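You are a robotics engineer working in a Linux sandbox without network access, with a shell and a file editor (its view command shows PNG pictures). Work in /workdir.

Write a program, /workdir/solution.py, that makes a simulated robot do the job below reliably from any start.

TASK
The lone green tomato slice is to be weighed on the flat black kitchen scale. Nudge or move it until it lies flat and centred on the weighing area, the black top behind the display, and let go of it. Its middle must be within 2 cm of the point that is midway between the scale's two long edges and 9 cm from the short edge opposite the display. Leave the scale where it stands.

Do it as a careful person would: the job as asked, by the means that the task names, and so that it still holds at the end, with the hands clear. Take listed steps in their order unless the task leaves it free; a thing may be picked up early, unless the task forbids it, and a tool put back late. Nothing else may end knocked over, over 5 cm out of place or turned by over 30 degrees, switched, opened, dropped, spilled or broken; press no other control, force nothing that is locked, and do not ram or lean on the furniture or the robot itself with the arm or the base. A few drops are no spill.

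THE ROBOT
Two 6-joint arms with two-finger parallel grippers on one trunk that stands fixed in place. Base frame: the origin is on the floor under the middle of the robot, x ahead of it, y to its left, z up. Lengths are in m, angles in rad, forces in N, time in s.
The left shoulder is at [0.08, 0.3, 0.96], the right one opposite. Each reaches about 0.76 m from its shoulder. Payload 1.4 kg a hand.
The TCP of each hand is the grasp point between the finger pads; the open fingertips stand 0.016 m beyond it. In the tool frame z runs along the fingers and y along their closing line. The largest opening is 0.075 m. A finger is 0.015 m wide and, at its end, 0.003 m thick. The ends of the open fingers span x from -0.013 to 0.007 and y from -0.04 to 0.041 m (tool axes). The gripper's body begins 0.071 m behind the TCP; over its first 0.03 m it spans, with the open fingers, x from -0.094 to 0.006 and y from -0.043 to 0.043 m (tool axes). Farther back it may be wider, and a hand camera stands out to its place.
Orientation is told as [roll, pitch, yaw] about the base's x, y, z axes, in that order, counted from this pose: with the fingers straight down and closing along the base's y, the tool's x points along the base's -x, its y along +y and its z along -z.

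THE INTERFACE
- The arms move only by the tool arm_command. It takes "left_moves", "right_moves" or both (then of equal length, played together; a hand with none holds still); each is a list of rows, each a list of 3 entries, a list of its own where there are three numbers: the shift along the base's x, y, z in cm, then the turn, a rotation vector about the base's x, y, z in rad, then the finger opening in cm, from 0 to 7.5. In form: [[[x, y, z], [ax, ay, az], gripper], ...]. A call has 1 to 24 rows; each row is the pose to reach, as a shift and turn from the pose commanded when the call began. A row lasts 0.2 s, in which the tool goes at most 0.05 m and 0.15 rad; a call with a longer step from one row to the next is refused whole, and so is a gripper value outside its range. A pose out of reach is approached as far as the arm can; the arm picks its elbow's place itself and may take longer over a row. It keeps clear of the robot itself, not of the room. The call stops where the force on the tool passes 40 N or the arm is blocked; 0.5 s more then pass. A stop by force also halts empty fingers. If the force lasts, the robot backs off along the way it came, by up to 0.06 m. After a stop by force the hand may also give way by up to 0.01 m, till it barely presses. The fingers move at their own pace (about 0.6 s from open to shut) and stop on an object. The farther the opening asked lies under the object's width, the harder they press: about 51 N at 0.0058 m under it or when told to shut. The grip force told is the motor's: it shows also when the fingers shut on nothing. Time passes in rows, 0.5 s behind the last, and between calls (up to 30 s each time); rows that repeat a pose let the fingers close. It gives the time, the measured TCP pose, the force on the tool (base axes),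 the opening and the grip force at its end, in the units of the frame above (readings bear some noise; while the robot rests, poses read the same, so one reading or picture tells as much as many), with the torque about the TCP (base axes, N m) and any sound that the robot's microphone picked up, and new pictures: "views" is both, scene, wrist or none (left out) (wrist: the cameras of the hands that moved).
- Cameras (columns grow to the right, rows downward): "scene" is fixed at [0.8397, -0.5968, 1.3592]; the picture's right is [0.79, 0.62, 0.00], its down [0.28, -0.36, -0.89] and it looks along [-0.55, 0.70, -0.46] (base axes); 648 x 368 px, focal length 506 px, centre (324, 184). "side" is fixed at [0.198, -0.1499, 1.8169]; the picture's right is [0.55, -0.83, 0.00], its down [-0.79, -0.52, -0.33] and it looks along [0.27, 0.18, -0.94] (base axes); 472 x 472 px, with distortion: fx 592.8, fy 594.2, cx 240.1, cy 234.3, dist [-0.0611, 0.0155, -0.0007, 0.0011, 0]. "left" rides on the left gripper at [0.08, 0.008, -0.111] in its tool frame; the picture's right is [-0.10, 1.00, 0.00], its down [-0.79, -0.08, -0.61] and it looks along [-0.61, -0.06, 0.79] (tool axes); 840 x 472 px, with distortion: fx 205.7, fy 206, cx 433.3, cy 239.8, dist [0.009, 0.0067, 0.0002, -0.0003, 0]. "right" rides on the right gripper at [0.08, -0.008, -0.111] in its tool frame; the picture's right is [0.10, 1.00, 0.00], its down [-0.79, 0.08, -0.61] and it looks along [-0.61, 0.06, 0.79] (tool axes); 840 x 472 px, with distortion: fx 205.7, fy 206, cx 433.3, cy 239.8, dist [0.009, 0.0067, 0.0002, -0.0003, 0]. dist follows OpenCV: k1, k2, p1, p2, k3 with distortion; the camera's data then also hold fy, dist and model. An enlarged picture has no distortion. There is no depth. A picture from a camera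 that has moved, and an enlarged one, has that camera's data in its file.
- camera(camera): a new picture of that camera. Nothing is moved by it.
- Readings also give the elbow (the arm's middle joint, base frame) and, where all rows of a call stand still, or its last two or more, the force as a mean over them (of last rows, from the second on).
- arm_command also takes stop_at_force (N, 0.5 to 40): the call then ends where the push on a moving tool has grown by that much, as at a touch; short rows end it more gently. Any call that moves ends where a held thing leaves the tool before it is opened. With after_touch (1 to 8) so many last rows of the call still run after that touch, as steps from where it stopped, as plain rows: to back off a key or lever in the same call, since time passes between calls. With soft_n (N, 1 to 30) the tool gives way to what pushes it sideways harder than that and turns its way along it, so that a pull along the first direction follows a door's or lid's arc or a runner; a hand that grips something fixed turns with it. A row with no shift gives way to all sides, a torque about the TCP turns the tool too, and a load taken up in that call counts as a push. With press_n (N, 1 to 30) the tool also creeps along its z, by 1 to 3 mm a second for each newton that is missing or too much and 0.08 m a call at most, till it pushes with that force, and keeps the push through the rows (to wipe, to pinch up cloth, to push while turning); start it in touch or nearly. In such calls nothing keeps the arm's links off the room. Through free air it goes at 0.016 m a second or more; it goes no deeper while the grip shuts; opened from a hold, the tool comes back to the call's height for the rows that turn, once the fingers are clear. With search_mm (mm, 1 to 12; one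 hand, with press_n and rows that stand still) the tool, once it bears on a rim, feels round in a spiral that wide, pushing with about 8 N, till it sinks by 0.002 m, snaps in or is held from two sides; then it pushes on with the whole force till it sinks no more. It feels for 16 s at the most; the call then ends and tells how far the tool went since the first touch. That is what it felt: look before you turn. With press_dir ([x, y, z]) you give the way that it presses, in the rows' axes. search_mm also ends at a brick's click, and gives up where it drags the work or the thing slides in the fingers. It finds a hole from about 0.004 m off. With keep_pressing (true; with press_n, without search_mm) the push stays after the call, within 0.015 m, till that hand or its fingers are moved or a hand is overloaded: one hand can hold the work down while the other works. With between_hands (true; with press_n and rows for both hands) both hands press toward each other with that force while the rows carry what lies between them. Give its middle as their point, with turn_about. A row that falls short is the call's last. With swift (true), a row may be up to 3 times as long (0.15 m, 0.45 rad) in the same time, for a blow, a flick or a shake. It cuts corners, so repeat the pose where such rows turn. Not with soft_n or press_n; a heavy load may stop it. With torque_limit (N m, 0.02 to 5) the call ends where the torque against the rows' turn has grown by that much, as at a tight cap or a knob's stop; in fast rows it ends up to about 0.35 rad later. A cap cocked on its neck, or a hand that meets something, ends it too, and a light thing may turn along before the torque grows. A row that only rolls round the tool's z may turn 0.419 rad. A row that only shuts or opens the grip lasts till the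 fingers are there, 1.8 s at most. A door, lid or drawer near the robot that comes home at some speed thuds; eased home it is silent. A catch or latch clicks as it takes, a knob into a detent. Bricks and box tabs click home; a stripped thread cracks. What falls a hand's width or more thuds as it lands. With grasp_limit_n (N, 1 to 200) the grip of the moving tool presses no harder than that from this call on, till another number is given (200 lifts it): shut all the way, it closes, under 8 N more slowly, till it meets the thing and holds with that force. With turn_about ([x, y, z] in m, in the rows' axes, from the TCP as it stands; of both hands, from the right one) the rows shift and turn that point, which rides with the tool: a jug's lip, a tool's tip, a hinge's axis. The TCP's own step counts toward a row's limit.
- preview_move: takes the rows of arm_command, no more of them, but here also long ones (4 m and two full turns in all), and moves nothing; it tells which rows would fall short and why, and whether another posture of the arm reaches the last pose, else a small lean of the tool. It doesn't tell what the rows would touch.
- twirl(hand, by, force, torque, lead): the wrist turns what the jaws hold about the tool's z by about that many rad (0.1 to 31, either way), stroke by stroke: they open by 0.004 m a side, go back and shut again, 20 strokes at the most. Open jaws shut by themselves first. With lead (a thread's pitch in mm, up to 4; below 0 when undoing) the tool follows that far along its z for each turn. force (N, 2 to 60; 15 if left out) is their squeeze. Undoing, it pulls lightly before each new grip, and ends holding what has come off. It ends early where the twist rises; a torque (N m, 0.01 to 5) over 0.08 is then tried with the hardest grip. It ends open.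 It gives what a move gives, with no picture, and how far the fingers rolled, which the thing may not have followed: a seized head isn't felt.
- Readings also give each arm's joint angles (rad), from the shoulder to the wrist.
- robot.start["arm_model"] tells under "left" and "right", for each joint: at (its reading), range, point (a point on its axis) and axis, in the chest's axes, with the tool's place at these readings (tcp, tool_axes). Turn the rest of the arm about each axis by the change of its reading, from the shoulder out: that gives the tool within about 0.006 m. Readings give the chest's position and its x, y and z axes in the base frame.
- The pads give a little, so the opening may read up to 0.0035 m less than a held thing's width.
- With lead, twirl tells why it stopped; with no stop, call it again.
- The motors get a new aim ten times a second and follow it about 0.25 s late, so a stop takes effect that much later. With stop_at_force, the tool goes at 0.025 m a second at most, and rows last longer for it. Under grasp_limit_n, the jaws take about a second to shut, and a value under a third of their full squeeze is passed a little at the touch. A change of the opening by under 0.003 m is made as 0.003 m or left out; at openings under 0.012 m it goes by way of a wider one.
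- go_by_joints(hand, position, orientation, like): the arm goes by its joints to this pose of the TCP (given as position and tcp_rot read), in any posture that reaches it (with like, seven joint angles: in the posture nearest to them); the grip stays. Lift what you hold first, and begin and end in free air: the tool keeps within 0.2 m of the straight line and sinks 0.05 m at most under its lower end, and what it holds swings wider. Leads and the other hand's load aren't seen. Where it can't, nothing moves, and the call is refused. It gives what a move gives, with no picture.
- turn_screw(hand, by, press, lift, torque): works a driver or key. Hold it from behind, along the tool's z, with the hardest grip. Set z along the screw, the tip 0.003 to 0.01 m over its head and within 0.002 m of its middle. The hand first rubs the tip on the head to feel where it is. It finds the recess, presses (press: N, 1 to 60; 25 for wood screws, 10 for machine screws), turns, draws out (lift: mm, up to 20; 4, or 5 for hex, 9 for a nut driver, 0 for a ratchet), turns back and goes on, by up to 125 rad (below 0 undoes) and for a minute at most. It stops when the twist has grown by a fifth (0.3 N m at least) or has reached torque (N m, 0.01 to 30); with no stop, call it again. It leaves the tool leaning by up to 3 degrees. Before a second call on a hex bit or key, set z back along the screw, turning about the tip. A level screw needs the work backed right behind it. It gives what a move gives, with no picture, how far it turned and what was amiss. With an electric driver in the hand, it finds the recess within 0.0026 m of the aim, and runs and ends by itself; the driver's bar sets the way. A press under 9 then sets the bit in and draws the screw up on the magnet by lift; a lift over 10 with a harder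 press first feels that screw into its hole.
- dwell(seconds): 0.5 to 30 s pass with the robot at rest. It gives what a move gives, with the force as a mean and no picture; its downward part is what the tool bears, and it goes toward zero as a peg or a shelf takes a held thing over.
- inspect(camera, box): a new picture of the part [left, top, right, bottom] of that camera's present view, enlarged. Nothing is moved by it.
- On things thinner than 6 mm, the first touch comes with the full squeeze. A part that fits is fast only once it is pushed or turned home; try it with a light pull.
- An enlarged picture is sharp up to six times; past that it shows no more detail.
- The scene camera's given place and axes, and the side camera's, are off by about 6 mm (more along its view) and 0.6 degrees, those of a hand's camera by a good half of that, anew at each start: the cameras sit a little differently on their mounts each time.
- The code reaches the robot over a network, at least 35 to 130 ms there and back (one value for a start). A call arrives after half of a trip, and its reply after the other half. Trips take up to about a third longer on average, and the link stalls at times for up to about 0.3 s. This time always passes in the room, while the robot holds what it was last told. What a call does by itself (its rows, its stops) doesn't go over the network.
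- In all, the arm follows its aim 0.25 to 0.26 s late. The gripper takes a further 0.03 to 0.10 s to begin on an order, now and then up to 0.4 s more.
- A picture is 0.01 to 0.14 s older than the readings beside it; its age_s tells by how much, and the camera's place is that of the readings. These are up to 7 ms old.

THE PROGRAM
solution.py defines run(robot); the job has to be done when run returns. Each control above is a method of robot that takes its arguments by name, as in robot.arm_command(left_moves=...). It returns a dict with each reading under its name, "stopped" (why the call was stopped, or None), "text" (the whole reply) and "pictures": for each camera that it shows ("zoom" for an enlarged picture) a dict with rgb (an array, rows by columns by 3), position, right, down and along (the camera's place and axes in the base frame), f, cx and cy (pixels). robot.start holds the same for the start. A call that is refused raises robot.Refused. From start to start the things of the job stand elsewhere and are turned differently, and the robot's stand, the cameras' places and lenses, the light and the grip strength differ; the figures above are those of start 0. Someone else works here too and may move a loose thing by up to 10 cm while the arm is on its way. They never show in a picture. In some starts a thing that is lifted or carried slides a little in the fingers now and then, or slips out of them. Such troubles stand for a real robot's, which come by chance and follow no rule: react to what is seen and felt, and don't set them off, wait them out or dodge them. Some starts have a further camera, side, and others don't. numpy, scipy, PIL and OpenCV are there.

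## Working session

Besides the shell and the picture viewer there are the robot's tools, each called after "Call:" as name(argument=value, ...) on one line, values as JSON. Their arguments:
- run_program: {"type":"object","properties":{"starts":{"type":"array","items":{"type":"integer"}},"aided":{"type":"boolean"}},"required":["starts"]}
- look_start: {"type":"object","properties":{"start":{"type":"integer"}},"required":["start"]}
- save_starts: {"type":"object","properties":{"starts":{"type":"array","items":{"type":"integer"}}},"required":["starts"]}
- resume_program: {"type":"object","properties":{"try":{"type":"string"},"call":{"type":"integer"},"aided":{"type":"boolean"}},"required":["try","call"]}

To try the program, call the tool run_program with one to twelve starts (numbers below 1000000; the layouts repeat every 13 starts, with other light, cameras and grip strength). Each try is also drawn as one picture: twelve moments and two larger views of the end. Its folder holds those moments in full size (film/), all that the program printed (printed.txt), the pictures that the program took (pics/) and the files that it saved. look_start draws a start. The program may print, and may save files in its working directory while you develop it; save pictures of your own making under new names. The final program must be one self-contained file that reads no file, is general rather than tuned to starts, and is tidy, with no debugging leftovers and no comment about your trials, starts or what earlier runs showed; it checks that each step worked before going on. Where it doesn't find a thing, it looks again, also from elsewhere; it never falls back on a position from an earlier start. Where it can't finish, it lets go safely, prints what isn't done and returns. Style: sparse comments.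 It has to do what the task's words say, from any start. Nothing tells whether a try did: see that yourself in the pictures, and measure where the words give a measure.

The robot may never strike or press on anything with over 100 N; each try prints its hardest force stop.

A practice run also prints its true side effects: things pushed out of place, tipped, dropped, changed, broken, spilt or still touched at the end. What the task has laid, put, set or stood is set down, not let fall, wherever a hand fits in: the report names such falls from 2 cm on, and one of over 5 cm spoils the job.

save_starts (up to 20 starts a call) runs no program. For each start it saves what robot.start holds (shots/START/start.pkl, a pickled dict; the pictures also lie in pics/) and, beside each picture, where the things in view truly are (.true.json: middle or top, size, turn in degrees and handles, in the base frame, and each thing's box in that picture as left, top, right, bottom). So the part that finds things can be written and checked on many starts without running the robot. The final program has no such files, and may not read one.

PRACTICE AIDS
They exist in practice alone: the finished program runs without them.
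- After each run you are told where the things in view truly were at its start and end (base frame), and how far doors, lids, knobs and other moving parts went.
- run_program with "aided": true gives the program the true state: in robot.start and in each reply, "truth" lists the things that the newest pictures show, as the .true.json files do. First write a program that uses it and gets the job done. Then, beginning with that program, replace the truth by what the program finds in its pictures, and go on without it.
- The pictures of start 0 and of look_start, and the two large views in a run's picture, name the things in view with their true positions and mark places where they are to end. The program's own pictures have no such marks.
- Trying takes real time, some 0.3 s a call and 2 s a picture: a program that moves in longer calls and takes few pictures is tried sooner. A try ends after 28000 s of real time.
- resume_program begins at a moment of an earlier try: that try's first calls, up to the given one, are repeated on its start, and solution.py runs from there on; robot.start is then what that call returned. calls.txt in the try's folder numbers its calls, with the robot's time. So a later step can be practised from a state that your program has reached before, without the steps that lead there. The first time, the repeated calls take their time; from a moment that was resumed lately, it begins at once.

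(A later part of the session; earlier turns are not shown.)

```bash
cd /workdir && cat core.py
```

```text
"""Centre the green tomato slice on the weighing area of the kitchen scale.

The arm's readings are too coarse for a slice that nearly fills the open gripper, so every
step is steered by the hand camera, which sees fingertips, slice and scale in one picture.
"""
import cv2
import numpy as np
from scipy.ndimage import gaussian_filter1d
from scipy.spatial.transform import Rotation

UP = np.array([0.0, 0.0, 1.0])
FINGERS_DOWN = np.diag([-1.0, 1.0, -1.0])

# Scale frame: origin in the middle of the top, x away from the display, z up.
SCALE_HALF = np.array([0.110, 0.085])
SCALE_CORNER = 0.020
SCALE_PLATE = 0.005
SCALE_HEIGHT = 0.018
DISPLAY_MIDDLE = np.array([-0.0859, 0.0, 0.0])
DISPLAY_HALF = np.array([0.0123, 0.0306])
TARE_BUTTON = np.array([-0.086, -0.055, 0.0])
SLICE_RADIUS = 0.034
SLICE_HALF_HEIGHT = 0.0055
GOAL = np.array([SCALE_HALF[0] - 0.09, 0.0, SLICE_HALF_HEIGHT])

# Height and radius of the slice's lower rim, waist and upper rim.
SLICE_RINGS = ((-SLICE_HALF_HEIGHT, 0.0332), (0.0, 0.0342), (SLICE_HALF_HEIGHT, 0.0330))

# Tool frame. The edge is a fingertip's silhouette, with y counted outward from its pad.
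FINGER_EDGE = np.array([[-0.0362, 0.0, -0.020], [-0.0072, 0.0, 0.016], [0.0047, 0.0, 0.016],
                        [0.0047, 0.0027, 0.016], [0.0053, 0.0065, -0.008]])
FINGER_ROOT = np.array([0.006, 0.034, -0.045])
GRIP_POINT = np.array([0.0005, 0.0, 0.0137])
OPEN = 0.075
HOLDING = 0.061  # squeezes the soft slice with about 2 N
GRIP_FORCE_LIMIT = 5.0

# How far each joint's command must lead before friction lets the joint move.
JOINT_PLAY = np.array([0.004, 0.016, 0.013, 0.010, 0.005, 0.004])
WORK_BOX = [213, 8, 653, 257]
FINGER_BOX = [345, 178, 520, 277]

CENTRED = 0.008
ACCEPTABLE = 0.015
ATTEMPTS = 6


class Retry(Exception):
    """This attempt failed, but another may work."""


class Blocked(Exception):
    """The arm met something that doesn't give."""


# ---------------------------------------------------------------- geometry

def turn(vector):
    return Rotation.from_rotvec(vector).as_matrix()


def turn_between(start, end):
    return Rotation.from_matrix(end @ start.T).as_rotvec()


def norm(v):
    return np.linalg.norm(v, axis=-1)


def unit(v):
    return v / (norm(v)[..., None] + 1e-12)


def attitude(heading, pitch):
    """Tool axes with the fingers swung from straight down by pitch toward heading."""
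    return turn(heading * UP) @ turn([0.0, -pitch, 0.0]) @ FINGERS_DOWN


class Pose:
    def __init__(self, position, axes=np.eye(3)):
        self.p = np.asarray(position, float)
        self.R = np.asarray(axes, float)

    def to_base(self, points):
        return np.asarray(points) @ self.R.T + self.p

    def from_base(self, points):
        return (np.asarray(points) - self.p) @ self.R

    def carrying(self, inner):
        return Pose(self.to_base(inner.p), self.R @ inner.R)

    def seen_from(self, outer):
        return Pose(outer.from_base(self.p), outer.R.T @ self.R)

    def nudged(self, step):
        return self.carrying(Pose(step[:3], turn(step[3:])))

    def toward(self, other, share):
        return Pose(self.p + share * (other.p - self.p),
                    turn(share * turn_between(self.R, other.R)) @ self.R)


def gripping_at(point, axes):
    return Pose(point - axes @ GRIP_POINT, axes)


# ---------------------------------------------------------------- pictures

class View:
    """A picture together with its camera."""

    def __init__(self, picture, pose=None):
        self.rgb = np.asarray(picture["rgb"], np.float32)
        self.size = np.array(self.rgb.shape[1::-1])
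        axes = np.array([picture[k] for k in ("right", "down", "along")], float).T
        self.pose = pose or Pose(picture["position"], Rotation.from_matrix(axes).as_matrix())
        self.f = np.array([picture["f"], picture.get("fy") or picture["f"]], float)
        self.centre = np.array([picture["cx"], picture["cy"]]) - 0.5
        self.dist = np.zeros(5) if picture.get("dist") is None else np.asarray(picture["dist"])
        self.hidden = np.zeros(self.rgb.shape[:2], np.uint8)

        colour = white_balanced(cv2.GaussianBlur(self.rgb, (0, 0), 0.8))
        hue, saturation, value = cv2.split(cv2.cvtColor(colour, cv2.COLOR_RGB2HSV))
        self.grey = colour.mean(2)
        self.chroma = colour[..., 1] - colour[..., 2]
        self.lime = np.uint8((hue > 60) & (hue < 105) & (saturation > 0.25) & (value > 55))

    def depth(self, points):
        return self.pose.from_base(points)[..., 2]

    def distortion(self, xy):
        r2 = np.minimum((xy ** 2).sum(-1, keepdims=True), 9.0)
        return 1 + self.dist[0] * r2 + self.dist[1] * r2 ** 2

    def project(self, points):
        local = self.pose.from_base(points)
        xy = local[..., :2] / np.maximum(local[..., 2:], 1e-3)
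        return xy * self.distortion(xy) * self.f + self.centre

    def ray(self, pixel):
        seen = xy = (np.asarray(pixel, float) - self.centre) / self.f
        for _ in range(8):
            xy = seen / self.distortion(xy)
        return unit(self.pose.R @ np.append(xy, 1.0))

    def shows(self, points):
        uv = self.project(points)
        inside = (uv > 3).all(-1) & (uv < self.size - 4).all(-1) & (self.depth(points) > 0.01)
        return inside & (sample(self.hidden, uv) == 0)

    def hide(self, points):
        mask = np.zeros_like(self.hidden)
        cv2.fillConvexPoly(mask, cv2.convexHull(np.int32(self.project(points).round())), 255)
        self.hidden |= cv2.dilate(mask, np.ones((9, 9), np.uint8))


def white_balanced(rgb):
    pixels = rgb[::3, ::3].reshape(-1, 3)
    top = pixels.max(1)
    pale = pixels[(pixels.min(1) > 0.7 * top) & (top < 250)]
    if len(pale) < 200:
        return rgb
    white = np.median(pale[pale[:, 1] >= np.percentile(pale[:, 1], 75)], 0)
    return rgb * np.float32(white.mean() / white)


def sample(image, uv):
    places = np.float32(uv).reshape(-1, uv.shape[-2], 2)
    values = cv2.remap(image, places, None, cv2.INTER_LINEAR, borderMode=cv2.BORDER_REPLICATE)
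    return values.reshape(uv.shape[:-1])


def find_edges(image, uv, normals, reach):
    """Offset along each normal of the steepest rise within reach, and that rise's height."""
    span = np.ceil(reach.max()) + 4
    t = np.arange(-span, span + 0.25, 0.5)
    profile = sample(image, uv[:, None] + t[:, None] * normals[:, None])
    slope = gaussian_filter1d(profile, 1.5, axis=1, order=1)
    fade = (1 - 0.5 * (t / reach[:, None]) ** 2) * (np.abs(t) <= reach[:, None])
    k = np.clip((slope * fade).argmax(1), 6, len(t) - 7)
    rows = np.arange(len(uv))
    a, b, c = slope[rows, k - 1], slope[rows, k], slope[rows, k + 1]
    fine = np.clip(0.5 * (a - c) / np.minimum(a - 2 * b + c, -1e-6), -1, 1)
    return t[k] + 0.5 * fine, profile[rows, k + 6] - profile[rows, k - 6]


def fit_outline(view, image, guess, outline, spread, reaches):
    """Move the pose from guess, by about spread at most, until the outline lies on edges.

    outline(pose) gives the thing's edge points, with the edge's direction and the direction
    to its brighter side. Returns the pose and which of the points in view matched.
    """
    pose, stiffness = guess, np.diag(1 / np.square(spread))
    for reach in reaches:
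        points, along, brighter = outline(pose)
        shown = view.shows(pose.to_base(points))
        if shown.sum() < 12:
            return guess, np.zeros(1, bool)
        points, along, brighter = points[shown], along[shown], brighter[shown]
        uv, ahead, beside = view.project(
            pose.to_base([points, points + 1e-4 * along, points + 1e-4 * brighter]))
        normals = unit(ahead - uv)[:, ::-1] * [1, -1]
        normals *= np.sign((normals * (beside - uv)).sum(1, keepdims=True))
        pixel = view.depth(pose.to_base(points)) / view.f[0]
        offset, rise = find_edges(image, uv, normals, np.clip(reach / pixel, 2.0, 60.0))
        edges = uv + offset[:, None] * normals
        strong = rise > max(12.0, 0.25 * np.percentile(rise, 80))

        def misses(trial):
            return ((view.project(trial.to_base(points)) - edges) * normals).sum(1) * pixel

        for _ in range(4):
            miss = misses(pose)
            slopes = np.array([misses(pose.nudged(d)) - miss for d in 1e-5 * np.eye(6)]) / 1e-5
            weight = strong / (1 + (miss / np.maximum(0.3 * reach, 0.7 * pixel)) ** 2) / 0.002 ** 2
            drift = np.array([pose.p - guess.p, turn_between(guess.R, pose.R)]) @ pose.R
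            pose = pose.nudged(-np.linalg.solve(
                (slopes * weight) @ slopes.T + stiffness,
                slopes @ (weight * miss) + stiffness @ drift.ravel()))
    return pose, strong & (np.abs(misses(pose)) < np.maximum(0.0015, 1.2 * pixel))


# ---------------------------------------------------------------- the slice

def slice_body():
    angles = np.radians(np.arange(0, 360, 5))
    return np.vstack([np.c_[r * np.cos(angles), r * np.sin(angles), np.full(len(angles), z)]
                      for z, r in SLICE_RINGS])


def fit_slice(view, guess, body):
    """Middle of the level slice near guess, and a score from 0 to 1 for shape and colour."""

    def outline(pose):
        uv = np.float32(view.project(pose.to_base(body)))
        hull = body[cv2.convexHull(uv, returnPoints=False).ravel()]
        return hull, unit(np.roll(hull, 1, 0) - np.roll(hull, -1, 0)), -unit(hull)

    pose, matched = fit_outline(view, view.chroma, Pose(guess), outline,
                                [0.1] * 3 + [1e-4] * 3, (0.010, 0.005, 0.003, 0.002))
    green = sample(view.lime, view.project(pose.to_base(0.85 * body))).mean()
    whole = view.shows(pose.to_base(body)).mean()
    return pose.p, matched.mean() * whole * min(1.0, 2 * green)


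def find_slices(view, body):
    """Scored places of the lime-green patches, ranged by the slice's width; best first."""
    mask = cv2.morphologyEx(view.lime, cv2.MORPH_CLOSE, np.ones((3, 3), np.uint8))
    contours, _ = cv2.findContours(mask, cv2.RETR_EXTERNAL, cv2.CHAIN_APPROX_NONE)
    found = []
    for contour in sorted(contours, key=cv2.contourArea, reverse=True)[:10]:
        if cv2.contourArea(contour) < 25:
            break
        rays = np.array([view.ray(pixel) for pixel in cv2.convexHull(contour)[:, 0]])
        half_angle = np.arccos((rays @ rays.T).min()) / 2 + 0.5 / view.f[0]
        middle = view.ray(cv2.minAreaRect(contour)[0])
        distance = SLICE_RADIUS / np.sin(half_angle)
        found.append(fit_slice(view, view.pose.p + distance * middle, body))
    return sorted(found, key=lambda place: -place[1])


# ---------------------------------------------------------------- the scale

def rounded_rectangle(half, radius):
    """Points round it and their outward normals."""
    points, normals = [], []
    corners = np.array([[1, 1], [-1, 1], [-1, -1], [1, -1]]) * (half - radius)
    for k, corner in enumerate(corners):
        side = corners[(k + 1) % 4] - corner
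        count = int(norm(side) / 0.005)
        arc = [(0.0, k + part) for part in (0.2, 0.4, 0.6, 0.8) if radius > 0]
        for share, quarter in arc + [((i + 0.5) / count, k + 1) for i in range(count)]:
            normal = np.array([np.cos(quarter * np.pi / 2), np.sin(quarter * np.pi / 2)])
            points.append([*(corner + share * side + radius * normal), 0.0])
            normals.append([*normal, 0.0])
    return np.array(points), np.array(normals)


def fit_scale(view, guess, spread, reaches):
    rim, outward = rounded_rectangle(SCALE_HALF, SCALE_CORNER)
    window, away = rounded_rectangle(DISPLAY_HALF, 0.0)
    brighter = np.vstack([outward, -away])

    def outline(pose):
        facing = ((pose.from_base(view.pose.p) - rim) * outward).sum(1) > 0
        points = np.vstack([rim - SCALE_PLATE * facing[:, None] * UP, window + DISPLAY_MIDDLE])
        return points, np.cross(UP, brighter), brighter

    return fit_outline(view, view.grey, guess, outline, spread, reaches)


def shows_display(view, scale):
    window, _ = rounded_rectangle(DISPLAY_HALF - 0.002, 0.0)
    around, _ = rounded_rectangle(DISPLAY_HALF + 0.004, 0.0)
    window, around = (scale.to_base(points + DISPLAY_MIDDLE) for points in (window, around))
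    lit, dark = (np.median(sample(view.grey, view.project(p))) for p in (window, around))
    return view.shows(window).mean() > 0.5 and lit > 1.3 * dark + 10


def find_scale(view, near):
    """Search the level plane through near for a dark plate with a lit display."""
    cell = 0.005
    grid = np.dstack(np.meshgrid(*2 * [cell * np.arange(-70, 71)], [0.0]))
    ground = near + grid
    shown = view.shows(ground)
    plan = np.log(sample(view.grey, view.project(ground)) + 10)
    plan = np.float32(np.where(shown, plan - np.log(np.median(view.grey) / 2 + 10), 0))

    peaks = []
    for axes in turn(np.radians(np.arange(0, 360, 10))[:, None] * UP):
        local = grid[35:-35, 35:-35] @ axes
        outside = (np.abs(local[..., :2]) - SCALE_HALF).max(-1)
        window = (np.abs(local - DISPLAY_MIDDLE)[..., :2] < DISPLAY_HALF).all(-1)
        plate, border = (outside < 0) & ~window, (outside >= 0) & (outside < 0.025)
        pattern = border / border.sum() + 0.3 * window / window.sum() - 1.3 * plate / plate.sum()
        score = cv2.filter2D(plan, -1, pattern, borderType=cv2.BORDER_CONSTANT)
        peaks.append((score.max(), Pose(ground.reshape(-1, 3)[score.argmax()], axes)))

    best, most = None, 60
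    for _, guess in sorted(peaks, key=lambda peak: -peak[0])[:6]:
        scale, matched = fit_scale(view, guess, (0.05, 0.05, 0.03, 0.1, 0.1, 0.2),
                                   (0.025, 0.018, 0.012, 0.008, 0.005, 0.003, 0.002))
        level = scale.R[2, 2] > np.cos(0.25)
        if level and matched.mean() > 0.7 and matched.sum() > most and shows_display(view, scale):
            best, most = scale, matched.sum()
    return best


# ---------------------------------------------------------------- the hand

def both_fingers(points, opening):
    return [(points + [0, opening / 2, 0]) * [1, side, 1] for side in (-1, 1)]


def fit_fingers(view, tool, opening):
    points, along, brighter = [], [], []
    for edge in both_fingers(FINGER_EDGE, opening):
        for a, b in zip(edge, edge[1:]):
            count = max(1, int(norm(b - a) / 0.0015))
            outward = -np.sign(a[1]) * np.cross(b - a, tool.from_base(view.pose.p) - a)
            points += [a + (b - a) * (i + 0.5) / count for i in range(count)]
            along += count * [unit(b - a)]
            brighter += count * [unit(outward)]
    outline = np.array([points, along, brighter])
    return fit_outline(view, view.grey, tool, lambda pose: outline, [0.004] * 6,
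                       (0.010, 0.006, 0.003, 0.002))


class Arm:
    """Kinematics of one arm."""

    def __init__(self, start, side):
        model = start["arm_model"][side]
        chest = Pose(start["chest position"], np.transpose(start["chest axes"]))
        limits = np.array(model["range"])
        moving = limits[:, 1] > limits[:, 0]
< truncated lines 359-375 >
...oints):
        """Joint angles nearest to the target pose, and whether they reach it."""
        for _ in range(60):
            tool, points, axes = self.chain(joints)
            error = np.r_[target.p - tool.p, 0.2 * turn_between(tool.R, target.R)]
            if norm(error) < 5e-5:
                break
            slopes = np.c_[np.cross(axes, tool.p - points), 0.2 * axes]
            step = slopes @ np.linalg.solve(slopes.T @ slopes + 1e-4 * np.eye(6), error)
            joints = np.clip(joints + step * min(1.0, 0.3 / np.abs(step).max()), *self.limits)
        return joints, norm(error) < 1e-3

    def bearing(self, point):
        """Heading and distance of a point from the shoulder's upright axis."""
        x, y, _ = point - self.points[0]
        return np.arctan2(y, x), np.hypot(x, y)


class Hand:
    """Moves one arm, making up for its joints' play, and takes its camera's pictures."""

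    def __init__(self, robot, side):
        self.robot, self.side = robot, side
        self.arm = Arm(robot.start, side)
        self.joints = self.arm.rest
        self.skew = np.eye(3)
        self.grip = OPEN
        self.update(robot.start)
        self.forget_command()
        self.mount = View(robot.start["pictures"][side]).pose.seen_from(self.reading)
        self.calibrated = False

    @property
    def pose(self):
        """The reading, turned by the tilt error that the camera has found in it."""
        return Pose(self.reading.p, self.skew @ self.reading.R)

    def update(self, reply):
        angles = Rotation.from_euler("xyz", reply[f"{self.side}_tcp_rot"])
        self.reading = Pose(reply[f"{self.side}_position"], angles.as_matrix() @ FINGERS_DOWN)
        self.opening = reply[f"{self.side}_opening"]
        self.joints, _ = self.arm.solve(self.reading, self.joints)

    def forget_command(self):
        self.command = self.reading
        self.lead = np.zeros(6)
        self.play = np.array([-JOINT_PLAY, JOINT_PLAY])

    def solve(self, target):
        return self.arm.solve(Pose(target.p, self.skew.T @ target.R), self.joints)

    def send(self, poses):
        rows = [[(100 * (pose.p - self.command.p)).tolist(),
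                 turn_between(self.command.R, pose.R).tolist(), 100 * self.grip] for pose in poses]
        reply = self.robot.arm_command(**{f"{self.side}_moves": rows},
                                       grasp_limit_n=GRIP_FORCE_LIMIT)
        self.command = poses[-1]
        self.update(reply)
        if reply["stopped"] or "out of reach" in reply["text"]:
            self.forget_command()
            reason = reply["stopped"] or "the pose is out of reach"
            raise (Blocked if "force" in reason or "blocked" in reason else Retry)(reason)

    def move(self, target, step=0.005):
        """Go there in a straight line, by about step per row, easing in and out."""
        goal = Pose(target.p, self.skew.T @ target.R)
        length = max(norm(goal.p - self.reading.p) / step,
                     norm(turn_between(self.reading.R, goal.R)) / (3 * step))
        count = int(length) + 3
        start, joints, lead, poses = self.joints, self.joints, self.lead, [self.command]
        for share in (1 - np.cos(np.pi * np.arange(1, count + 1) / count)) / 2:
            before, (joints, _) = joints, self.arm.solve(self.reading.toward(goal, share), joints)
            lead = np.clip(lead + 10 * (joints - before), *self.play)
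            last, (pose, _, _) = poses[-1], self.arm.chain(joints + lead)
            parts = 1 + int(max(norm(pose.p - last.p) / 0.04,
                                norm(turn_between(last.R, pose.R)) / 0.12))
            poses += [last.toward(pose, (i + 1) / parts) for i in range(parts)]
        poses = poses[1:] + poses[-1:]
        for i in range(0, len(poses), 24):
            self.send(poses[i:i + 24])

        # Where a joint was led as far as its play, what it still trails by corrects that play.
        self.lead = joints + lead - self.joints
        led = self.play == lead
        self.play += 0.6 * led * (self.lead - self.play)
        self.play = np.clip(self.play, np.outer([-2.5, 0.1], JOINT_PLAY),
                            np.outer([-0.1, 2.5], JOINT_PLAY))

    def shift(self, offset, step=0.005):
        self.move(Pose(self.pose.p + offset, self.pose.R), step)

        self.grip = opening
        self.send(3 * [self.command])

    def picture(self, box=None):
        if box is None:
            picture = self.robot.camera(camera=self.side)["pictures"][self.side]
        else:
            picture = self.robot.inspect(camera=self.side, box=box)["pictures"]["zoom"]
        return View(picture, self.pose.carrying(self.mount))

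    def calibrate(self):
        """Find how the camera sits on its mount from where it sees the fingertips."""
        view = self.picture(FINGER_BOX)
        tool, matched = fit_fingers(view, self.pose, self.opening)
        if matched.mean() > 0.7:
            self.mount, self.calibrated = view.pose.seen_from(tool), True

    def hide_fingers(self, view):
        for finger in both_fingers(np.vstack([FINGER_EDGE, FINGER_ROOT]), self.opening):
            view.hide(self.pose.to_base(finger))


# ---------------------------------------------------------------- the job

class Job:
    def __init__(self, robot):
        self.robot = robot
        self.hand = None
        self.slice = None
        self.scale = None

    def spot_slice(self, pictures):
        """Rough place of the slice from the fixed cameras, or None."""
        found = [place for name in ("side", "scene") if name in pictures
                 for place in find_slices(View(pictures[name]), slice_body())
                 if place[1] > 0.75 and 0.1 < place[0][0] < 1.0 and abs(place[0][1]) < 1.0]
        return max(found, key=lambda place: place[1])[0] if found else None

    def raise_a_hand(self):
        """Draw the better-placed hand back from the counter's edge and up over it."""
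        hands = [Hand(self.robot, side) for side in ("right", "left")]
        if self.slice is not None:
            hands.sort(key=lambda hand: hand.arm.bearing(self.slice)[1])
            hands = hands[:1] + [h for h in hands[1:] if h.arm.bearing(self.slice)[1] < 0.66]
        for hand in hands:
            try:
                hand.shift([-0.03, 0.0, 0.0], 0.01)
                hand.shift([0.0, 0.0, 0.09], 0.015)
            except Blocked:
                if hand is hands[-1]:
                    raise
            else:
                self.hand = hand
                return

    def go_to_lookout(self, point, swing=0.0, higher=0.0):
        heading, distance = self.hand.arm.bearing(point)
        outward = turn((heading + swing) * UP)[:, 0]
        place = self.hand.arm.points[0] + np.clip(distance - 0.19, 0.3, 0.45) * outward
        place[2] = point[2] + 0.16 + higher
        self.hand.move(Pose(place, attitude(heading + swing, np.radians(35))), 0.018)

    def survey(self):
        """Find slice and scale afresh from above, looking from several places if need be."""
        for swing, higher in ((0, 0), (0.2, 0.03), (-0.2, 0.03), (0.55, 0.06), (-0.55, 0.06)):
            if self.slice is None or swing:
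                names = [n for n in ("side", "scene") if n in self.robot.start["pictures"]]
                spotted = self.spot_slice(
                    {n: self.robot.camera(camera=n)["pictures"][n] for n in names})
                self.slice = self.slice if spotted is None else spotted
            ahead = self.hand.arm.points[0] + [0.5, 0.0, 0.02]
            self.go_to_lookout(ahead if self.slice is None else self.slice, swing, higher)
            if not self.hand.calibrated:
                self.hand.calibrate()
            for box in (WORK_BOX, None):
                view = self.hand.picture(box)
                if self.see_slice(view, 0.5):
                    scale = find_scale(view, self.slice - SLICE_HALF_HEIGHT * UP)
                    if scale and self.hand.calibrated:
                        return self.level(view, scale)
        raise Retry("the slice and the scale weren't both found")

    def slice_shape(self):
        """The slice's body, squashed as far as the fingers are shut on it."""
        body, across = slice_body(), self.hand.pose.R[:, 1]
        squash = max(0.0, 1 - self.hand.opening / (2 * SLICE_RADIUS))
        return body - squash * np.outer(body @ across, across)

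    def see_slice(self, view, within):
        for place, score in find_slices(view, self.slice_shape()):
            if score > 0.5 and (self.slice is None or norm(place - self.slice) < within):
                self.slice = place
                self.hand.hide_fingers(view)
                view.hide(place + 1.05 * slice_body())
                return True
        return False

    def level(self, view, scale):
        """The scale is level, so any tilt that it seems to have is the hand's."""
        before = self.hand.pose
        self.hand.skew = turn(np.cross(scale.R[:, 2], UP)) @ self.hand.skew
        after = self.hand.pose
        self.scale = after.carrying(scale.seen_from(before))
        view.pose = after.carrying(self.hand.mount)
        view.hidden[:] = 0
        guess = after.to_base(before.from_base(self.slice))
        self.slice, score = fit_slice(view, guess, self.slice_shape())
        if score < 0.5:
            raise Retry("the slice doesn't lie flat")

    def look(self):
        """Follow slice and scale from close by."""
        view = self.hand.picture(WORK_BOX)
        if not self.see_slice(view, 0.04):
            raise Retry("the slice is no longer where it was")
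        scale, matched = fit_scale(view, self.scale, (0.01, 0.01, 0.01, 0.03, 0.03, 0.03),
                                   (0.016, 0.010, 0.006, 0.003, 0.002))
        if matched.mean() < 0.5:
            raise Retry("the scale is no longer where it was")
        self.level(view, scale)

    def off_centre(self):
        return norm((self.scale.from_base(self.slice) - GOAL)[:2])

    def lies_on_scale(self):
        return abs(self.scale.from_base(self.slice)[2] - GOAL[2]) < 0.008

    def choose_attitude(self):
        """The steepest reachable hand whose fingers clear the tare button and the scale's rim."""
        heading, _ = self.hand.arm.bearing(self.slice)
        goal = self.scale.to_base(GOAL)
        to_goal = turn((self.hand.arm.bearing(goal)[0] - heading) * UP)
        for swing in np.radians([0, 15, -15, 30, -30, 45, -45]):
            across = turn((heading + swing) * UP)[:, 1]
            tips = self.scale.from_base(self.slice + np.outer([-0.039, 0.039], across))[:, :2]
            if norm(tips - TARE_BUTTON[:2]).min() < 0.021:
                continue
            if not self.lies_on_scale() and (np.abs(tips) < SCALE_HALF + 0.008).all(1).any():
                continue
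            for pitch in np.radians(np.arange(30, 51, 2)):
                axes = attitude(heading + swing, pitch)
                poses = [gripping_at(point + offset, R)
                         for point, R in ((self.slice, axes), (goal, to_goal @ axes))
                         for offset in (0 * UP, 0.05 * UP + 0.012 * turn(heading * UP)[:, 0])]
                if all(self.hand.solve(pose)[1] for pose in poses):
                    return axes, to_goal @ axes
        raise Retry("no clear way to take the slice is within reach")

    def steer(self, aim, tolerance, step=0.005):
        """Move and look until the hand is at aim(), within tolerance ahead, across and up."""
        for _ in range(6):
            self.hand.move(aim(), step)
            self.look()
            pose, target = self.hand.pose, aim()
            across = target.R[:, 1]
            miss = pose.to_base(GRIP_POINT) - target.to_base(GRIP_POINT)
            miss = np.array([np.cross(across, UP), across, UP]) @ miss
            if (np.abs(miss) < tolerance).all() and abs(pose.R[2, 1]) < 0.025:
                return
            step = min(step, 0.005)
        raise Retry("the hand doesn't settle where it should")

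    def pick_up(self, axes):
        def over_slice(height):
            return lambda: gripping_at(self.slice + height * UP, axes)

        self.steer(over_slice(0.06), (0.02, 0.02, 0.02), 0.012)
        self.steer(over_slice(0.020), (0.004, 0.0015, 0.005))
        self.steer(over_slice(0.0), (0.004, 0.003, 0.002), 0.004)
        self.hand.set_grip(HOLDING)
        if self.hand.opening > 2 * SLICE_RADIUS:
            raise Retry("the fingers didn't close on the slice")

    def carry(self, axes):
        def slice_to(place, R):
            def aim():
                held = self.hand.pose.from_base(self.slice)
                if norm(held - GRIP_POINT) > 0.015:
                    raise Retry("the slice has slipped")
                return Pose(self.scale.to_base(place) - R @ held, R)
            return aim

        self.look()
        lifted = np.append(self.scale.from_base(self.slice)[:2], GOAL[2] + 0.012)
        self.steer(slice_to(lifted, self.hand.pose.R), (0.01, 0.01, 0.004), 0.004)
        self.steer(slice_to(GOAL + 0.011 * UP, axes), (0.004, 0.003, 0.006), 0.007)
        self.steer(slice_to(GOAL - 0.001 * UP, axes), (0.007, 0.007, 0.002), 0.004)

    def let_go(self):
        """Set down whatever is still held, open the fingers and draw them up."""
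        if self.hand.grip < OPEN:
            gap = self.scale.from_base(self.hand.pose.to_base(GRIP_POINT))[2] - GOAL[2]
            if gap > 0.005 and self.hand.opening > 0.05:
                self.hand.shift(-gap * UP)
            self.hand.set_grip(OPEN)
        if self.scale and self.scale.from_base(self.hand.pose.p)[2] < 0.06:
            self.hand.shift(0.05 * UP, 0.007)

    def do(self):
        self.slice = self.spot_slice(self.robot.start["pictures"])
        self.raise_a_hand()
        for attempt in range(ATTEMPTS + 1):
            try:
                self.survey()
                allowed = CENTRED if attempt < 3 else ACCEPTABLE
                if self.lies_on_scale() and self.off_centre() < allowed:
                    return print(f"Done: the slice lies {100 * self.off_centre():.1f} cm "
                                 "from the middle of the weighing area.")
                if attempt < ATTEMPTS:
                    at_slice, at_goal = self.choose_attitude()
                    self.pick_up(at_slice)
                    self.carry(at_goal)
            except Retry as trouble:
                print(f"Looking again: {trouble}.")
            self.let_go()
        print("Not done: the slice wasn't seen lying centred on the weighing area.")


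def run(robot):
    job = Job(robot)
    try:
        job.do()
    except (Blocked, Retry, robot.Refused) as trouble:
        print(f"Not done: the slice isn't centred on the scale ({trouble}).")
        if job.hand:
            try:
                job.let_go()
            except (Blocked, Retry, robot.Refused):
                print("The hand couldn't be drawn clear.")
```

```bash
cd /workdir && cat devtail.py build.sh rep.py show.py show2.py dev.py; ls runs
```

```text
# ======== development instrumentation
import pickle, os, sys, traceback
np.set_printoptions(linewidth=200, suppress=True, precision=1)
LOG = []
OPTS = dict(__OPTS__)
_run, _move, _level, _pic, _grip = run, Hand.move, Job.level, Hand.picture, Hand.set_grip
class Spy:
    def __init__(s, r):
        s.r = r; s.Refused = r.Refused; s.start = dict(r.start); s.truth = None
        s.start['pictures'] = {k: v for k, v in r.start['pictures'].items() if k not in OPTS.get('blind', ())}
    def __getattr__(s, n):
        def f(**k):
            rep = getattr(s.r, n)(**k); s.last = rep
            if rep.get('truth'): s.truth = rep['truth']
            if rep.get('stopped'): print('   STOP', rep['stopped'])
            return rep
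        return f
def move(s, target, step=0.005):
    p0 = s.pose; q0 = s.joints
    try: _move(s, target, step)
    finally:
        print('  move', (target.p - p0.p) * 1e3, 'err', (s.pose.p - target.p) * 1e3, np.degrees(turn_between(target.R, s.pose.R)), 'dq', (s.joints - q0) * 1e3, 'lead', s.lead * 1e3, 't', s.robot.last.get('t'))
def pic(s, box=None):
    r = _pic(s, box)
    p = list(s.robot.last['pictures'].values())[0]
    LOG.append(dict(pic=p, cam=(r.pose.p, r.pose.R), hand=(s.pose.p, s.pose.R), opening=s.opening, box=box, truth=s.robot.truth,
                    scale=JOB[0].scale and (JOB[0].scale.p, JOB[0].scale.R), slice=JOB[0].slice))
    return r
def level(s, view, scale):
    sk = s.hand.skew
    _level(s, view, scale)
    h = s.hand.pose; a = h.R[:, 1]; F = np.array([np.cross(a, UP), a, UP])
    t = ''
    if s.robot.truth:
        T = {x['name']: x for x in s.robot.truth}
        if 'kitchen scale' in T and 'green tomato slice' in T:
            sc = T['kitchen scale']; S = Pose(np.array(sc['centre']) + 0.009 * UP, turn(np.radians(sc['yaw'] + 90) * UP))
            t = f"TRUE {S.from_base(T['green tomato slice']['centre']) * 1e3} tilt {T['green tomato slice']['tilt']}"
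    LOG[-1].update(fit_scale=(s.scale.p, s.scale.R), fit_slice=s.slice, fit_cam=(view.pose.p, view.pose.R))
    print(f' look{len(LOG) - 1} grip-slice', F @ (h.to_base(GRIP_POINT) - s.slice) * 1e3, 'roll %.1f pitch %.1f' % (np.degrees(h.R[2, 1]), np.degrees(np.arccos(-h.R[2, 2]))),
          'dskew', np.degrees(turn_between(sk, s.hand.skew))[:2], 'slice in scale', s.scale.from_base(s.slice) * 1e3, t)
def grip(s, o):
    _grip(s, o); print(' grip', o, s.opening, s.robot.last[s.side + '_gripper_force'])
JOB = []
_init = Job.__init__
def init(s, r): _init(s, r); JOB.append(s)
Hand.move, Job.level, Hand.picture, Hand.set_grip, Job.__init__ = move, level, pic, grip, init
def run(robot):
    try: _run(Spy(robot))
    except Exception: traceback.print_exc(file=sys.stdout)
    pickle.dump(LOG, open('log.pkl', 'wb'))
#!/bin/bash
# usage: build.sh [opts]   -> instrumented solution.py ;  build.sh final -> plain
if [ "$1" = final ]; then cp core.py solution.py; else (cat core.py; sed "s/__OPTS__/$1/" devtail.py) > solution.py; fi
python -c "import ast;ast.parse(open('solution.py').read())"
import sys,glob,re
for d in sorted(glob.glob(f'runs/{sys.argv[1]}_start*'),key=lambda d:int(d.split('start')[1])):
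    L=open(d+'/printed.txt').read().split('\n')
    looks=[l for l in L if l.startswith(' look')]
    print(d,len(looks),'looks',[l.strip()[:110] for l in L if not l.startswith((' look','  move')) and l.strip()])
import sys
from core import *
from dev import *
def draw(e):
    v=View(e['pic'],Pose(*e.get('fit_cam',e['cam'])))
    im=(255*(v.rgb/255)**0.65).astype(np.uint8).copy()
    def pts(P,col):
        for p in v.project(P)[v.shows(P)]: cv2.circle(im,tuple(np.round(p*16).astype(int)),14,col,-1,cv2.LINE_AA,4)
    if 'fit_scale' in e:
        S=Pose(*e['fit_scale']);pts(S.to_base(rounded_rectangle(SCALE_HALF,SCALE_CORNER)[0]),(255,0,0));pts(S.to_base(rounded_rectangle(DISPLAY_HALF,0)[0]+DISPLAY_MIDDLE),(255,0,0))
        b=e['fit_slice']+slice_body();h=cv2.convexHull(np.float32(v.project(b)),returnPoints=False).ravel();pts(b[h],(0,0,255))
    v.pose=Pose(*e['cam'])
    for f in both_fingers(np.vstack([FINGER_EDGE,FINGER_ROOT]),e['opening']): pts(Pose(*e['hand']).to_base(f),(255,0,255))
    return im
if __name__=='__main__':
    L=pickle.load(open(f'runs/{sys.argv[1]}/log.pkl','rb'))
    ids=[int(a) for a in sys.argv[2:]] or range(len(L))
    ims=[]
    for i in ids:
        im=draw(L[i]);cv2.putText(im,str(i),(5,25),0,.8,(255,255,0),2);ims.append(im)
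    grid(ims,2,'tmp/m1.png')
import sys
from show import *
ims=[]
for a in sys.argv[2:]:
    st,i=a.split(':');L=pickle.load(open(f'runs/{sys.argv[1]}_start{st}/log.pkl','rb'))
    im=draw(L[int(i)]);cv2.putText(im,a,(5,25),0,.8,(255,255,0),2);ims.append(im)
grid(ims,2,'tmp/m1.png')
import pickle,numpy as np,cv2,glob
def pics(run,tag=None):
    log=pickle.load(open(f'runs/{run}/log.pkl','rb'));out=[]
    for t,r in log:
        if t in('start','move') or 'pictures' not in r: continue
        if tag is None or t==tag: out.append((t,list(r['pictures'].values())[0],r))
    return out
def grid(ims,n,out,scale=1):
    ims=[cv2.resize(i,None,fx=scale,fy=scale,interpolation=cv2.INTER_AREA) if scale!=1 else i for i in ims]
    H=max(i.shape[0] for i in ims);W=max(i.shape[1] for i in ims)
    M=np.zeros((H*((len(ims)+n-1)//n),W*n,3),np.uint8)
    for k,im in enumerate(ims): M[k//n*H:k//n*H+im.shape[0],k%n*W:k%n*W+im.shape[1]]=im
    cv2.imwrite(out,M[:,:,::-1])
006_start0
007_start0
007_start1
007_start10
007_start11
007_start12
007_start2
007_start3
007_start4
007_start5
007_start6
007_start7
007_start9
008_start15
008_start2
008_start28
008_start41
008_start54
009_start15
009_start2
009_start28
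009_start41
009_start54
010_start0
011_start0
012_start0
012_start1
012_start10
012_start11
012_start12
012_start3
012_start4
012_start5
012_start6
012_start7
012_start8
012_start9
013_start0
014_start0
015_start0
```

```bash
cd /workdir && sed -n 348,380p core.py; python rep.py 012; python show2.py 012 5:1 6:1 9:1 10:1 12:1 7:3
```

```text
class Arm:
    """Kinematics of one arm."""

    def __init__(self, start, side):
        model = start["arm_model"][side]
        chest = Pose(start["chest position"], np.transpose(start["chest axes"]))
        limits = np.array(model["range"])
        moving = limits[:, 1] > limits[:, 0]
        self.limits = limits[moving].T + [[0.06], [-0.06]]
        self.rest = np.array(model["at"])[moving]
        self.points = chest.to_base(np.array(model["point"])[moving])
        self.axes = unit(np.array(model["axis"])[moving] @ chest.R.T)
        self.tool = chest.carrying(Pose(
            model["tcp"], Rotation.from_matrix(np.transpose(model["tool_axes"])).as_matrix()))

    def chain(self, joints):
        link, points, axes = Pose(np.zeros(3)), [], []
        for point, axis, R in zip(self.points, self.axes,
                                  turn(self.axes * (joints - self.rest)[:, None])):
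            points.append(link.to_base(point))
            axes.append(link.R @ axis)
            link = link.carrying(Pose(point - R @ point, R))
        return link.carrying(self.tool), np.array(points), np.array(axes)

    def solve(self, target, joints):
        """Joint angles nearest to the target pose, and whether they reach it."""
        for _ in range(60):
            tool, points, axes = self.chain(joints)
            error = np.r_[target.p - tool.p, 0.2 * turn_between(tool.R, target.R)]
            if norm(error) < 5e-5:
                break
runs/012_start0 32 looks ['grip 0.061 0.0612 9.6', 'STOP stopped in row 1 (right hand): the held thing left the tool; the commanded pose is now the measured one', 'Looking again: stopped in row 1 (right hand): the held thing left the tool; the commanded pose is now the meas', 'grip 0.075 0.0749 0.0', 'grip 0.061 0.0608 4.8', 'STOP stopped in row 1 (right hand): the held thing left the tool; the commanded pose is now the measured one', 'Looking again: stopped in row 1 (right hand): the held thing left the tool; the commanded pose is now the meas', 'grip 0.075 0.0749 0.1', 'grip 0.061 0.0608 3.2', 'STOP stopped in row 1 (right hand): the held thing left the tool; the commanded pose is now the measured one', 'Looking again: stopped in row 1 (right hand): the held thing left the tool; the commanded pose is now the meas', 'grip 0.075 0.0749 0.1', 'grip 0.061 0.0608 5.3', 'STOP stopped in row 1 (right hand): the held thing left the tool; the commanded pose is now the measured one', 'Looking again: stopped in row 1 (right hand): the held thing left the tool; the commanded pose is now the meas', 'grip 0.075 0.0749 0.1', 'grip 0.061 0.0608 4.8', 'STOP stopped in row 1 (right hand): the held thing left the tool; the commanded pose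 is now the measured one', 'Looking again: stopped in row 1 (right hand): the held thing left the tool; the commanded pose is now the meas', 'grip 0.075 0.0749 0.0', 'STOP stopped in row 3 (right hand): the held thing left the tool; the commanded pose is now the measured one', 'Looking again: stopped in row 3 (right hand): the held thing left the tool; the commanded pose is now the meas', 'grip 0.075 0.0749 0.1', "Not done: the slice wasn't seen lying centred on the weighing area."]
runs/012_start1 30 looks ['grip 0.061 0.0614 8.4', 'STOP stopped in row 1 (right hand): the held thing left the tool; the commanded pose is now the measured one', 'Looking again: stopped in row 1 (right hand): the held thing left the tool; the commanded pose is now the meas', 'grip 0.075 0.0748 0.1', 'STOP stopped in row 3 (right hand): the held thing left the tool; the commanded pose is now the measured one', 'Looking again: stopped in row 3 (right hand): the held thing left the tool; the commanded pose is now the meas', 'grip 0.075 0.075 0.1', 'STOP stopped in row 3 (right hand): the held thing left the tool; the commanded pose is now the measured one', 'Looking again: stopped in row 3 (right hand): the held thing left the tool; the commanded pose is now the meas', 'grip 0.075 0.075 0.0', 'STOP stopped in row 3 (right hand): the held thing left the tool; the commanded pose is now the measured one', 'Looking again: stopped in row 3 (right hand): the held thing left the tool; the commanded pose is now the meas', 'grip 0.075 0.075 0.0', 'STOP stopped in row 3 (right hand): the held thing left the tool; the commanded pose is now the measured one', 'Looking again: stopped in row 3 (right hand): the held thing left the tool; the commanded pose is now the meas', 'grip 0.075 0.075 0.1', 'STOP stopped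 in row 3 (right hand): the held thing left the tool; the commanded pose is now the measured one', 'Looking again: stopped in row 3 (right hand): the held thing left the tool; the commanded pose is now the meas', 'grip 0.075 0.075 0.0', "Not done: the slice wasn't seen lying centred on the weighing area."]
runs/012_start3 64 looks ["Looking again: the hand doesn't settle where it should.", "Looking again: the hand doesn't settle where it should.", "Looking again: the hand doesn't settle where it should.", "Looking again: the hand doesn't settle where it should.", "Looking again: the hand doesn't settle where it should.", "Looking again: the hand doesn't settle where it should.", "Not done: the slice wasn't seen lying centred on the weighing area."]
runs/012_start4 8 looks ['grip 0.061 0.0612 1.7', 'Looking again: the slice is no longer where it was.', 'grip 0.075 0.0748 0.1', 'Done: the slice lies 0.7 cm from the middle of the weighing area.']
runs/012_start5 7 looks ['Looking again: no clear way to take the slice is within reach.', 'Looking again: no clear way to take the slice is within reach.', 'Looking again: no clear way to take the slice is within reach.', 'Looking again: no clear way to take the slice is within reach.', 'Looking again: no clear way to take the slice is within reach.', 'Looking again: no clear way to take the slice is within reach.', "Not done: the slice wasn't seen lying centred on the weighing area."]
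runs/012_start6 28 looks ['STOP stopped in row 3 (left hand): the held thing left the tool; the commanded pose is now the measured one', 'Looking again: stopped in row 3 (left hand): the held thing left the tool; the commanded pose is now the measu', 'grip 0.075 0.0746 0.1', 'STOP stopped in row 3 (left hand): the held thing left the tool; the commanded pose is now the measured one', 'Looking again: stopped in row 3 (left hand): the held thing left the tool; the commanded pose is now the measu', 'grip 0.075 0.0749 0.0', 'STOP stopped in row 3 (left hand): the held thing left the tool; the commanded pose is now the measured one', 'Looking again: stopped in row 3 (left hand): the held thing left the tool; the commanded pose is now the measu', 'grip 0.075 0.0746 0.1', 'STOP stopped in row 3 (left hand): the held thing left the tool; the commanded pose is now the measured one', 'Looking again: stopped in row 3 (left hand): the held thing left the tool; the commanded pose is now the measu', 'grip 0.075 0.0749 0.0', 'STOP stopped in row 3 (left hand): the held thing left the tool; the commanded pose is now the measured one', 'Looking again: stopped in row 3 (left hand): the held thing left the tool; the commanded pose is now the measu', 'grip 0.075 0.0746 0.1', 'STOP stopped in row 3 (left hand): the held thing left the tool; the commanded pose is now the measured one', 'Looking again: stopped in row 3 (left hand): the held thing left the tool; the commanded pose is now the measu', 'grip 0.075 0.0749 0.0', "Not done: the slice wasn't seen lying centred on the weighing area."]
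runs/012_start7 50 looks ["Looking again: the hand doesn't settle where it should.", 'Looking again: the slice is no longer where it was.', "Looking again: the hand doesn't settle where it should.", "Looking again: the hand doesn't settle where it should.", "Looking again: the hand doesn't settle where it should.", "Looking again: the hand doesn't settle where it should.", "Not done: the slice wasn't seen lying centred on the weighing area."]
runs/012_start8 26 looks ['Looking again: the slice is no longer where it was.', 'STOP stopped in row 3 (right hand): the held thing left the tool; the commanded pose is now the measured one', 'Looking again: stopped in row 3 (right hand): the held thing left the tool; the commanded pose is now the meas', 'grip 0.075 0.075 0.0', 'grip 0.061 0.0619 12.3', 'Looking again: the slice is no longer where it was.', 'grip 0.075 0.075 0.1', 'Looking again: the slice is no longer where it was.', 'Looking again: the slice is no longer where it was.', 'Looking again: the slice is no longer where it was.', "Not done: the slice wasn't seen lying centred on the weighing area."]
runs/012_start9 36 looks ['STOP stopped in row 3 (right hand): the held thing left the tool; the commanded pose is now the measured one', 'Looking again: stopped in row 3 (right hand): the held thing left the tool; the commanded pose is now the meas', 'grip 0.075 0.075 0.0', 'Looking again: the slice is no longer where it was.', 'STOP stopped in row 3 (right hand): the held thing left the tool; the commanded pose is now the measured one', 'Looking again: stopped in row 3 (right hand): the held thing left the tool; the commanded pose is now the meas', 'grip 0.075 0.075 0.2', 'grip 0.061 0.0612 1.4', 'Looking again: the slice has slipped.', 'grip 0.075 0.075 0.0', 'STOP stopped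 in row 3 (right hand): the held thing left the tool; the commanded pose is now the measured one', 'Looking again: stopped in row 3 (right hand): the held thing left the tool; the commanded pose is now the meas', 'grip 0.075 0.0747 0.0', 'Looking again: the slice is no longer where it was.', "Not done: the slice wasn't seen lying centred on the weighing area."]
runs/012_start10 18 looks ['STOP stopped in row 3 (left hand): the held thing left the tool; the commanded pose is now the measured one', 'Looking again: stopped in row 3 (left hand): the held thing left the tool; the commanded pose is now the measu', 'grip 0.075 0.0749 0.1', 'Looking again: no clear way to take the slice is within reach.', 'Looking again: no clear way to take the slice is within reach.', 'STOP stopped in row 3 (left hand): the held thing left the tool; the commanded pose is now the measured one', 'Looking again: stopped in row 3 (left hand): the held thing left the tool; the commanded pose is now the measu', 'grip 0.075 0.0746 0.1', 'Looking again: no clear way to take the slice is within reach.', 'STOP stopped in row 3 (left hand): the held thing left the tool; the commanded pose is now the measured one', 'Looking again: stopped in row 3 (left hand): the held thing left the tool; the commanded pose is now the measu', 'grip 0.075 0.0749 0.0', "Not done: the slice wasn't seen lying centred on the weighing area."]
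runs/012_start11 24 looks ['STOP stopped in row 3 (right hand): the held thing left the tool; the commanded pose is now the measured one', 'Looking again: stopped in row 3 (right hand): the held thing left the tool; the commanded pose is now the meas', 'grip 0.075 0.0747 0.0', 'STOP stopped in row 3 (right hand): the held thing left the tool; the commanded pose is now the measured one', 'Looking again: stopped in row 3 (right hand): the held thing left the tool; the commanded pose is now the meas', 'grip 0.075 0.075 0.1', 'STOP stopped in row 3 (right hand): the held thing left the tool; the commanded pose is now the measured one', 'Looking again: stopped in row 3 (right hand): the held thing left the tool; the commanded pose is now the meas', 'grip 0.075 0.075 0.0', 'STOP stopped in row 3 (right hand): the held thing left the tool; the commanded pose is now the measured one', 'Looking again: stopped in row 3 (right hand): the held thing left the tool; the commanded pose is now the meas', 'grip 0.075 0.075 0.0', 'grip 0.061 0.0615 2.0', 'Looking again: the slice is no longer where it was.', 'grip 0.075 0.075 0.0', 'Done: the slice lies 0.3 cm from the middle of the weighing area.']
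runs/012_start12 28 looks ['STOP stopped in row 3 (left hand): the held thing left the tool; the commanded pose is now the measured one', 'Looking again: stopped in row 3 (left hand): the held thing left the tool; the commanded pose is now the measu', 'grip 0.075 0.0748 0.0', 'Looking again: the scale is no longer where it was.', 'Looking again: the scale is no longer where it was.', 'STOP stopped in row 3 (left hand): the held thing left the tool; the commanded pose is now the measured one', 'Looking again: stopped in row 3 (left hand): the held thing left the tool; the commanded pose is now the measu', 'grip 0.075 0.0748 0.1', 'STOP stopped in row 3 (left hand): the held thing left the tool; the commanded pose is now the measured one', 'Looking again: stopped in row 3 (left hand): the held thing left the tool; the commanded pose is now the measu', 'grip 0.075 0.075 0.0', 'STOP stopped in row 3 (left hand): the held thing left the tool; the commanded pose is now the measured one', 'Looking again: stopped in row 3 (left hand): the held thing left the tool; the commanded pose is now the measu', 'grip 0.075 0.0748 0.0', "Not done: the slice wasn't seen lying centred on the weighing area."]
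```

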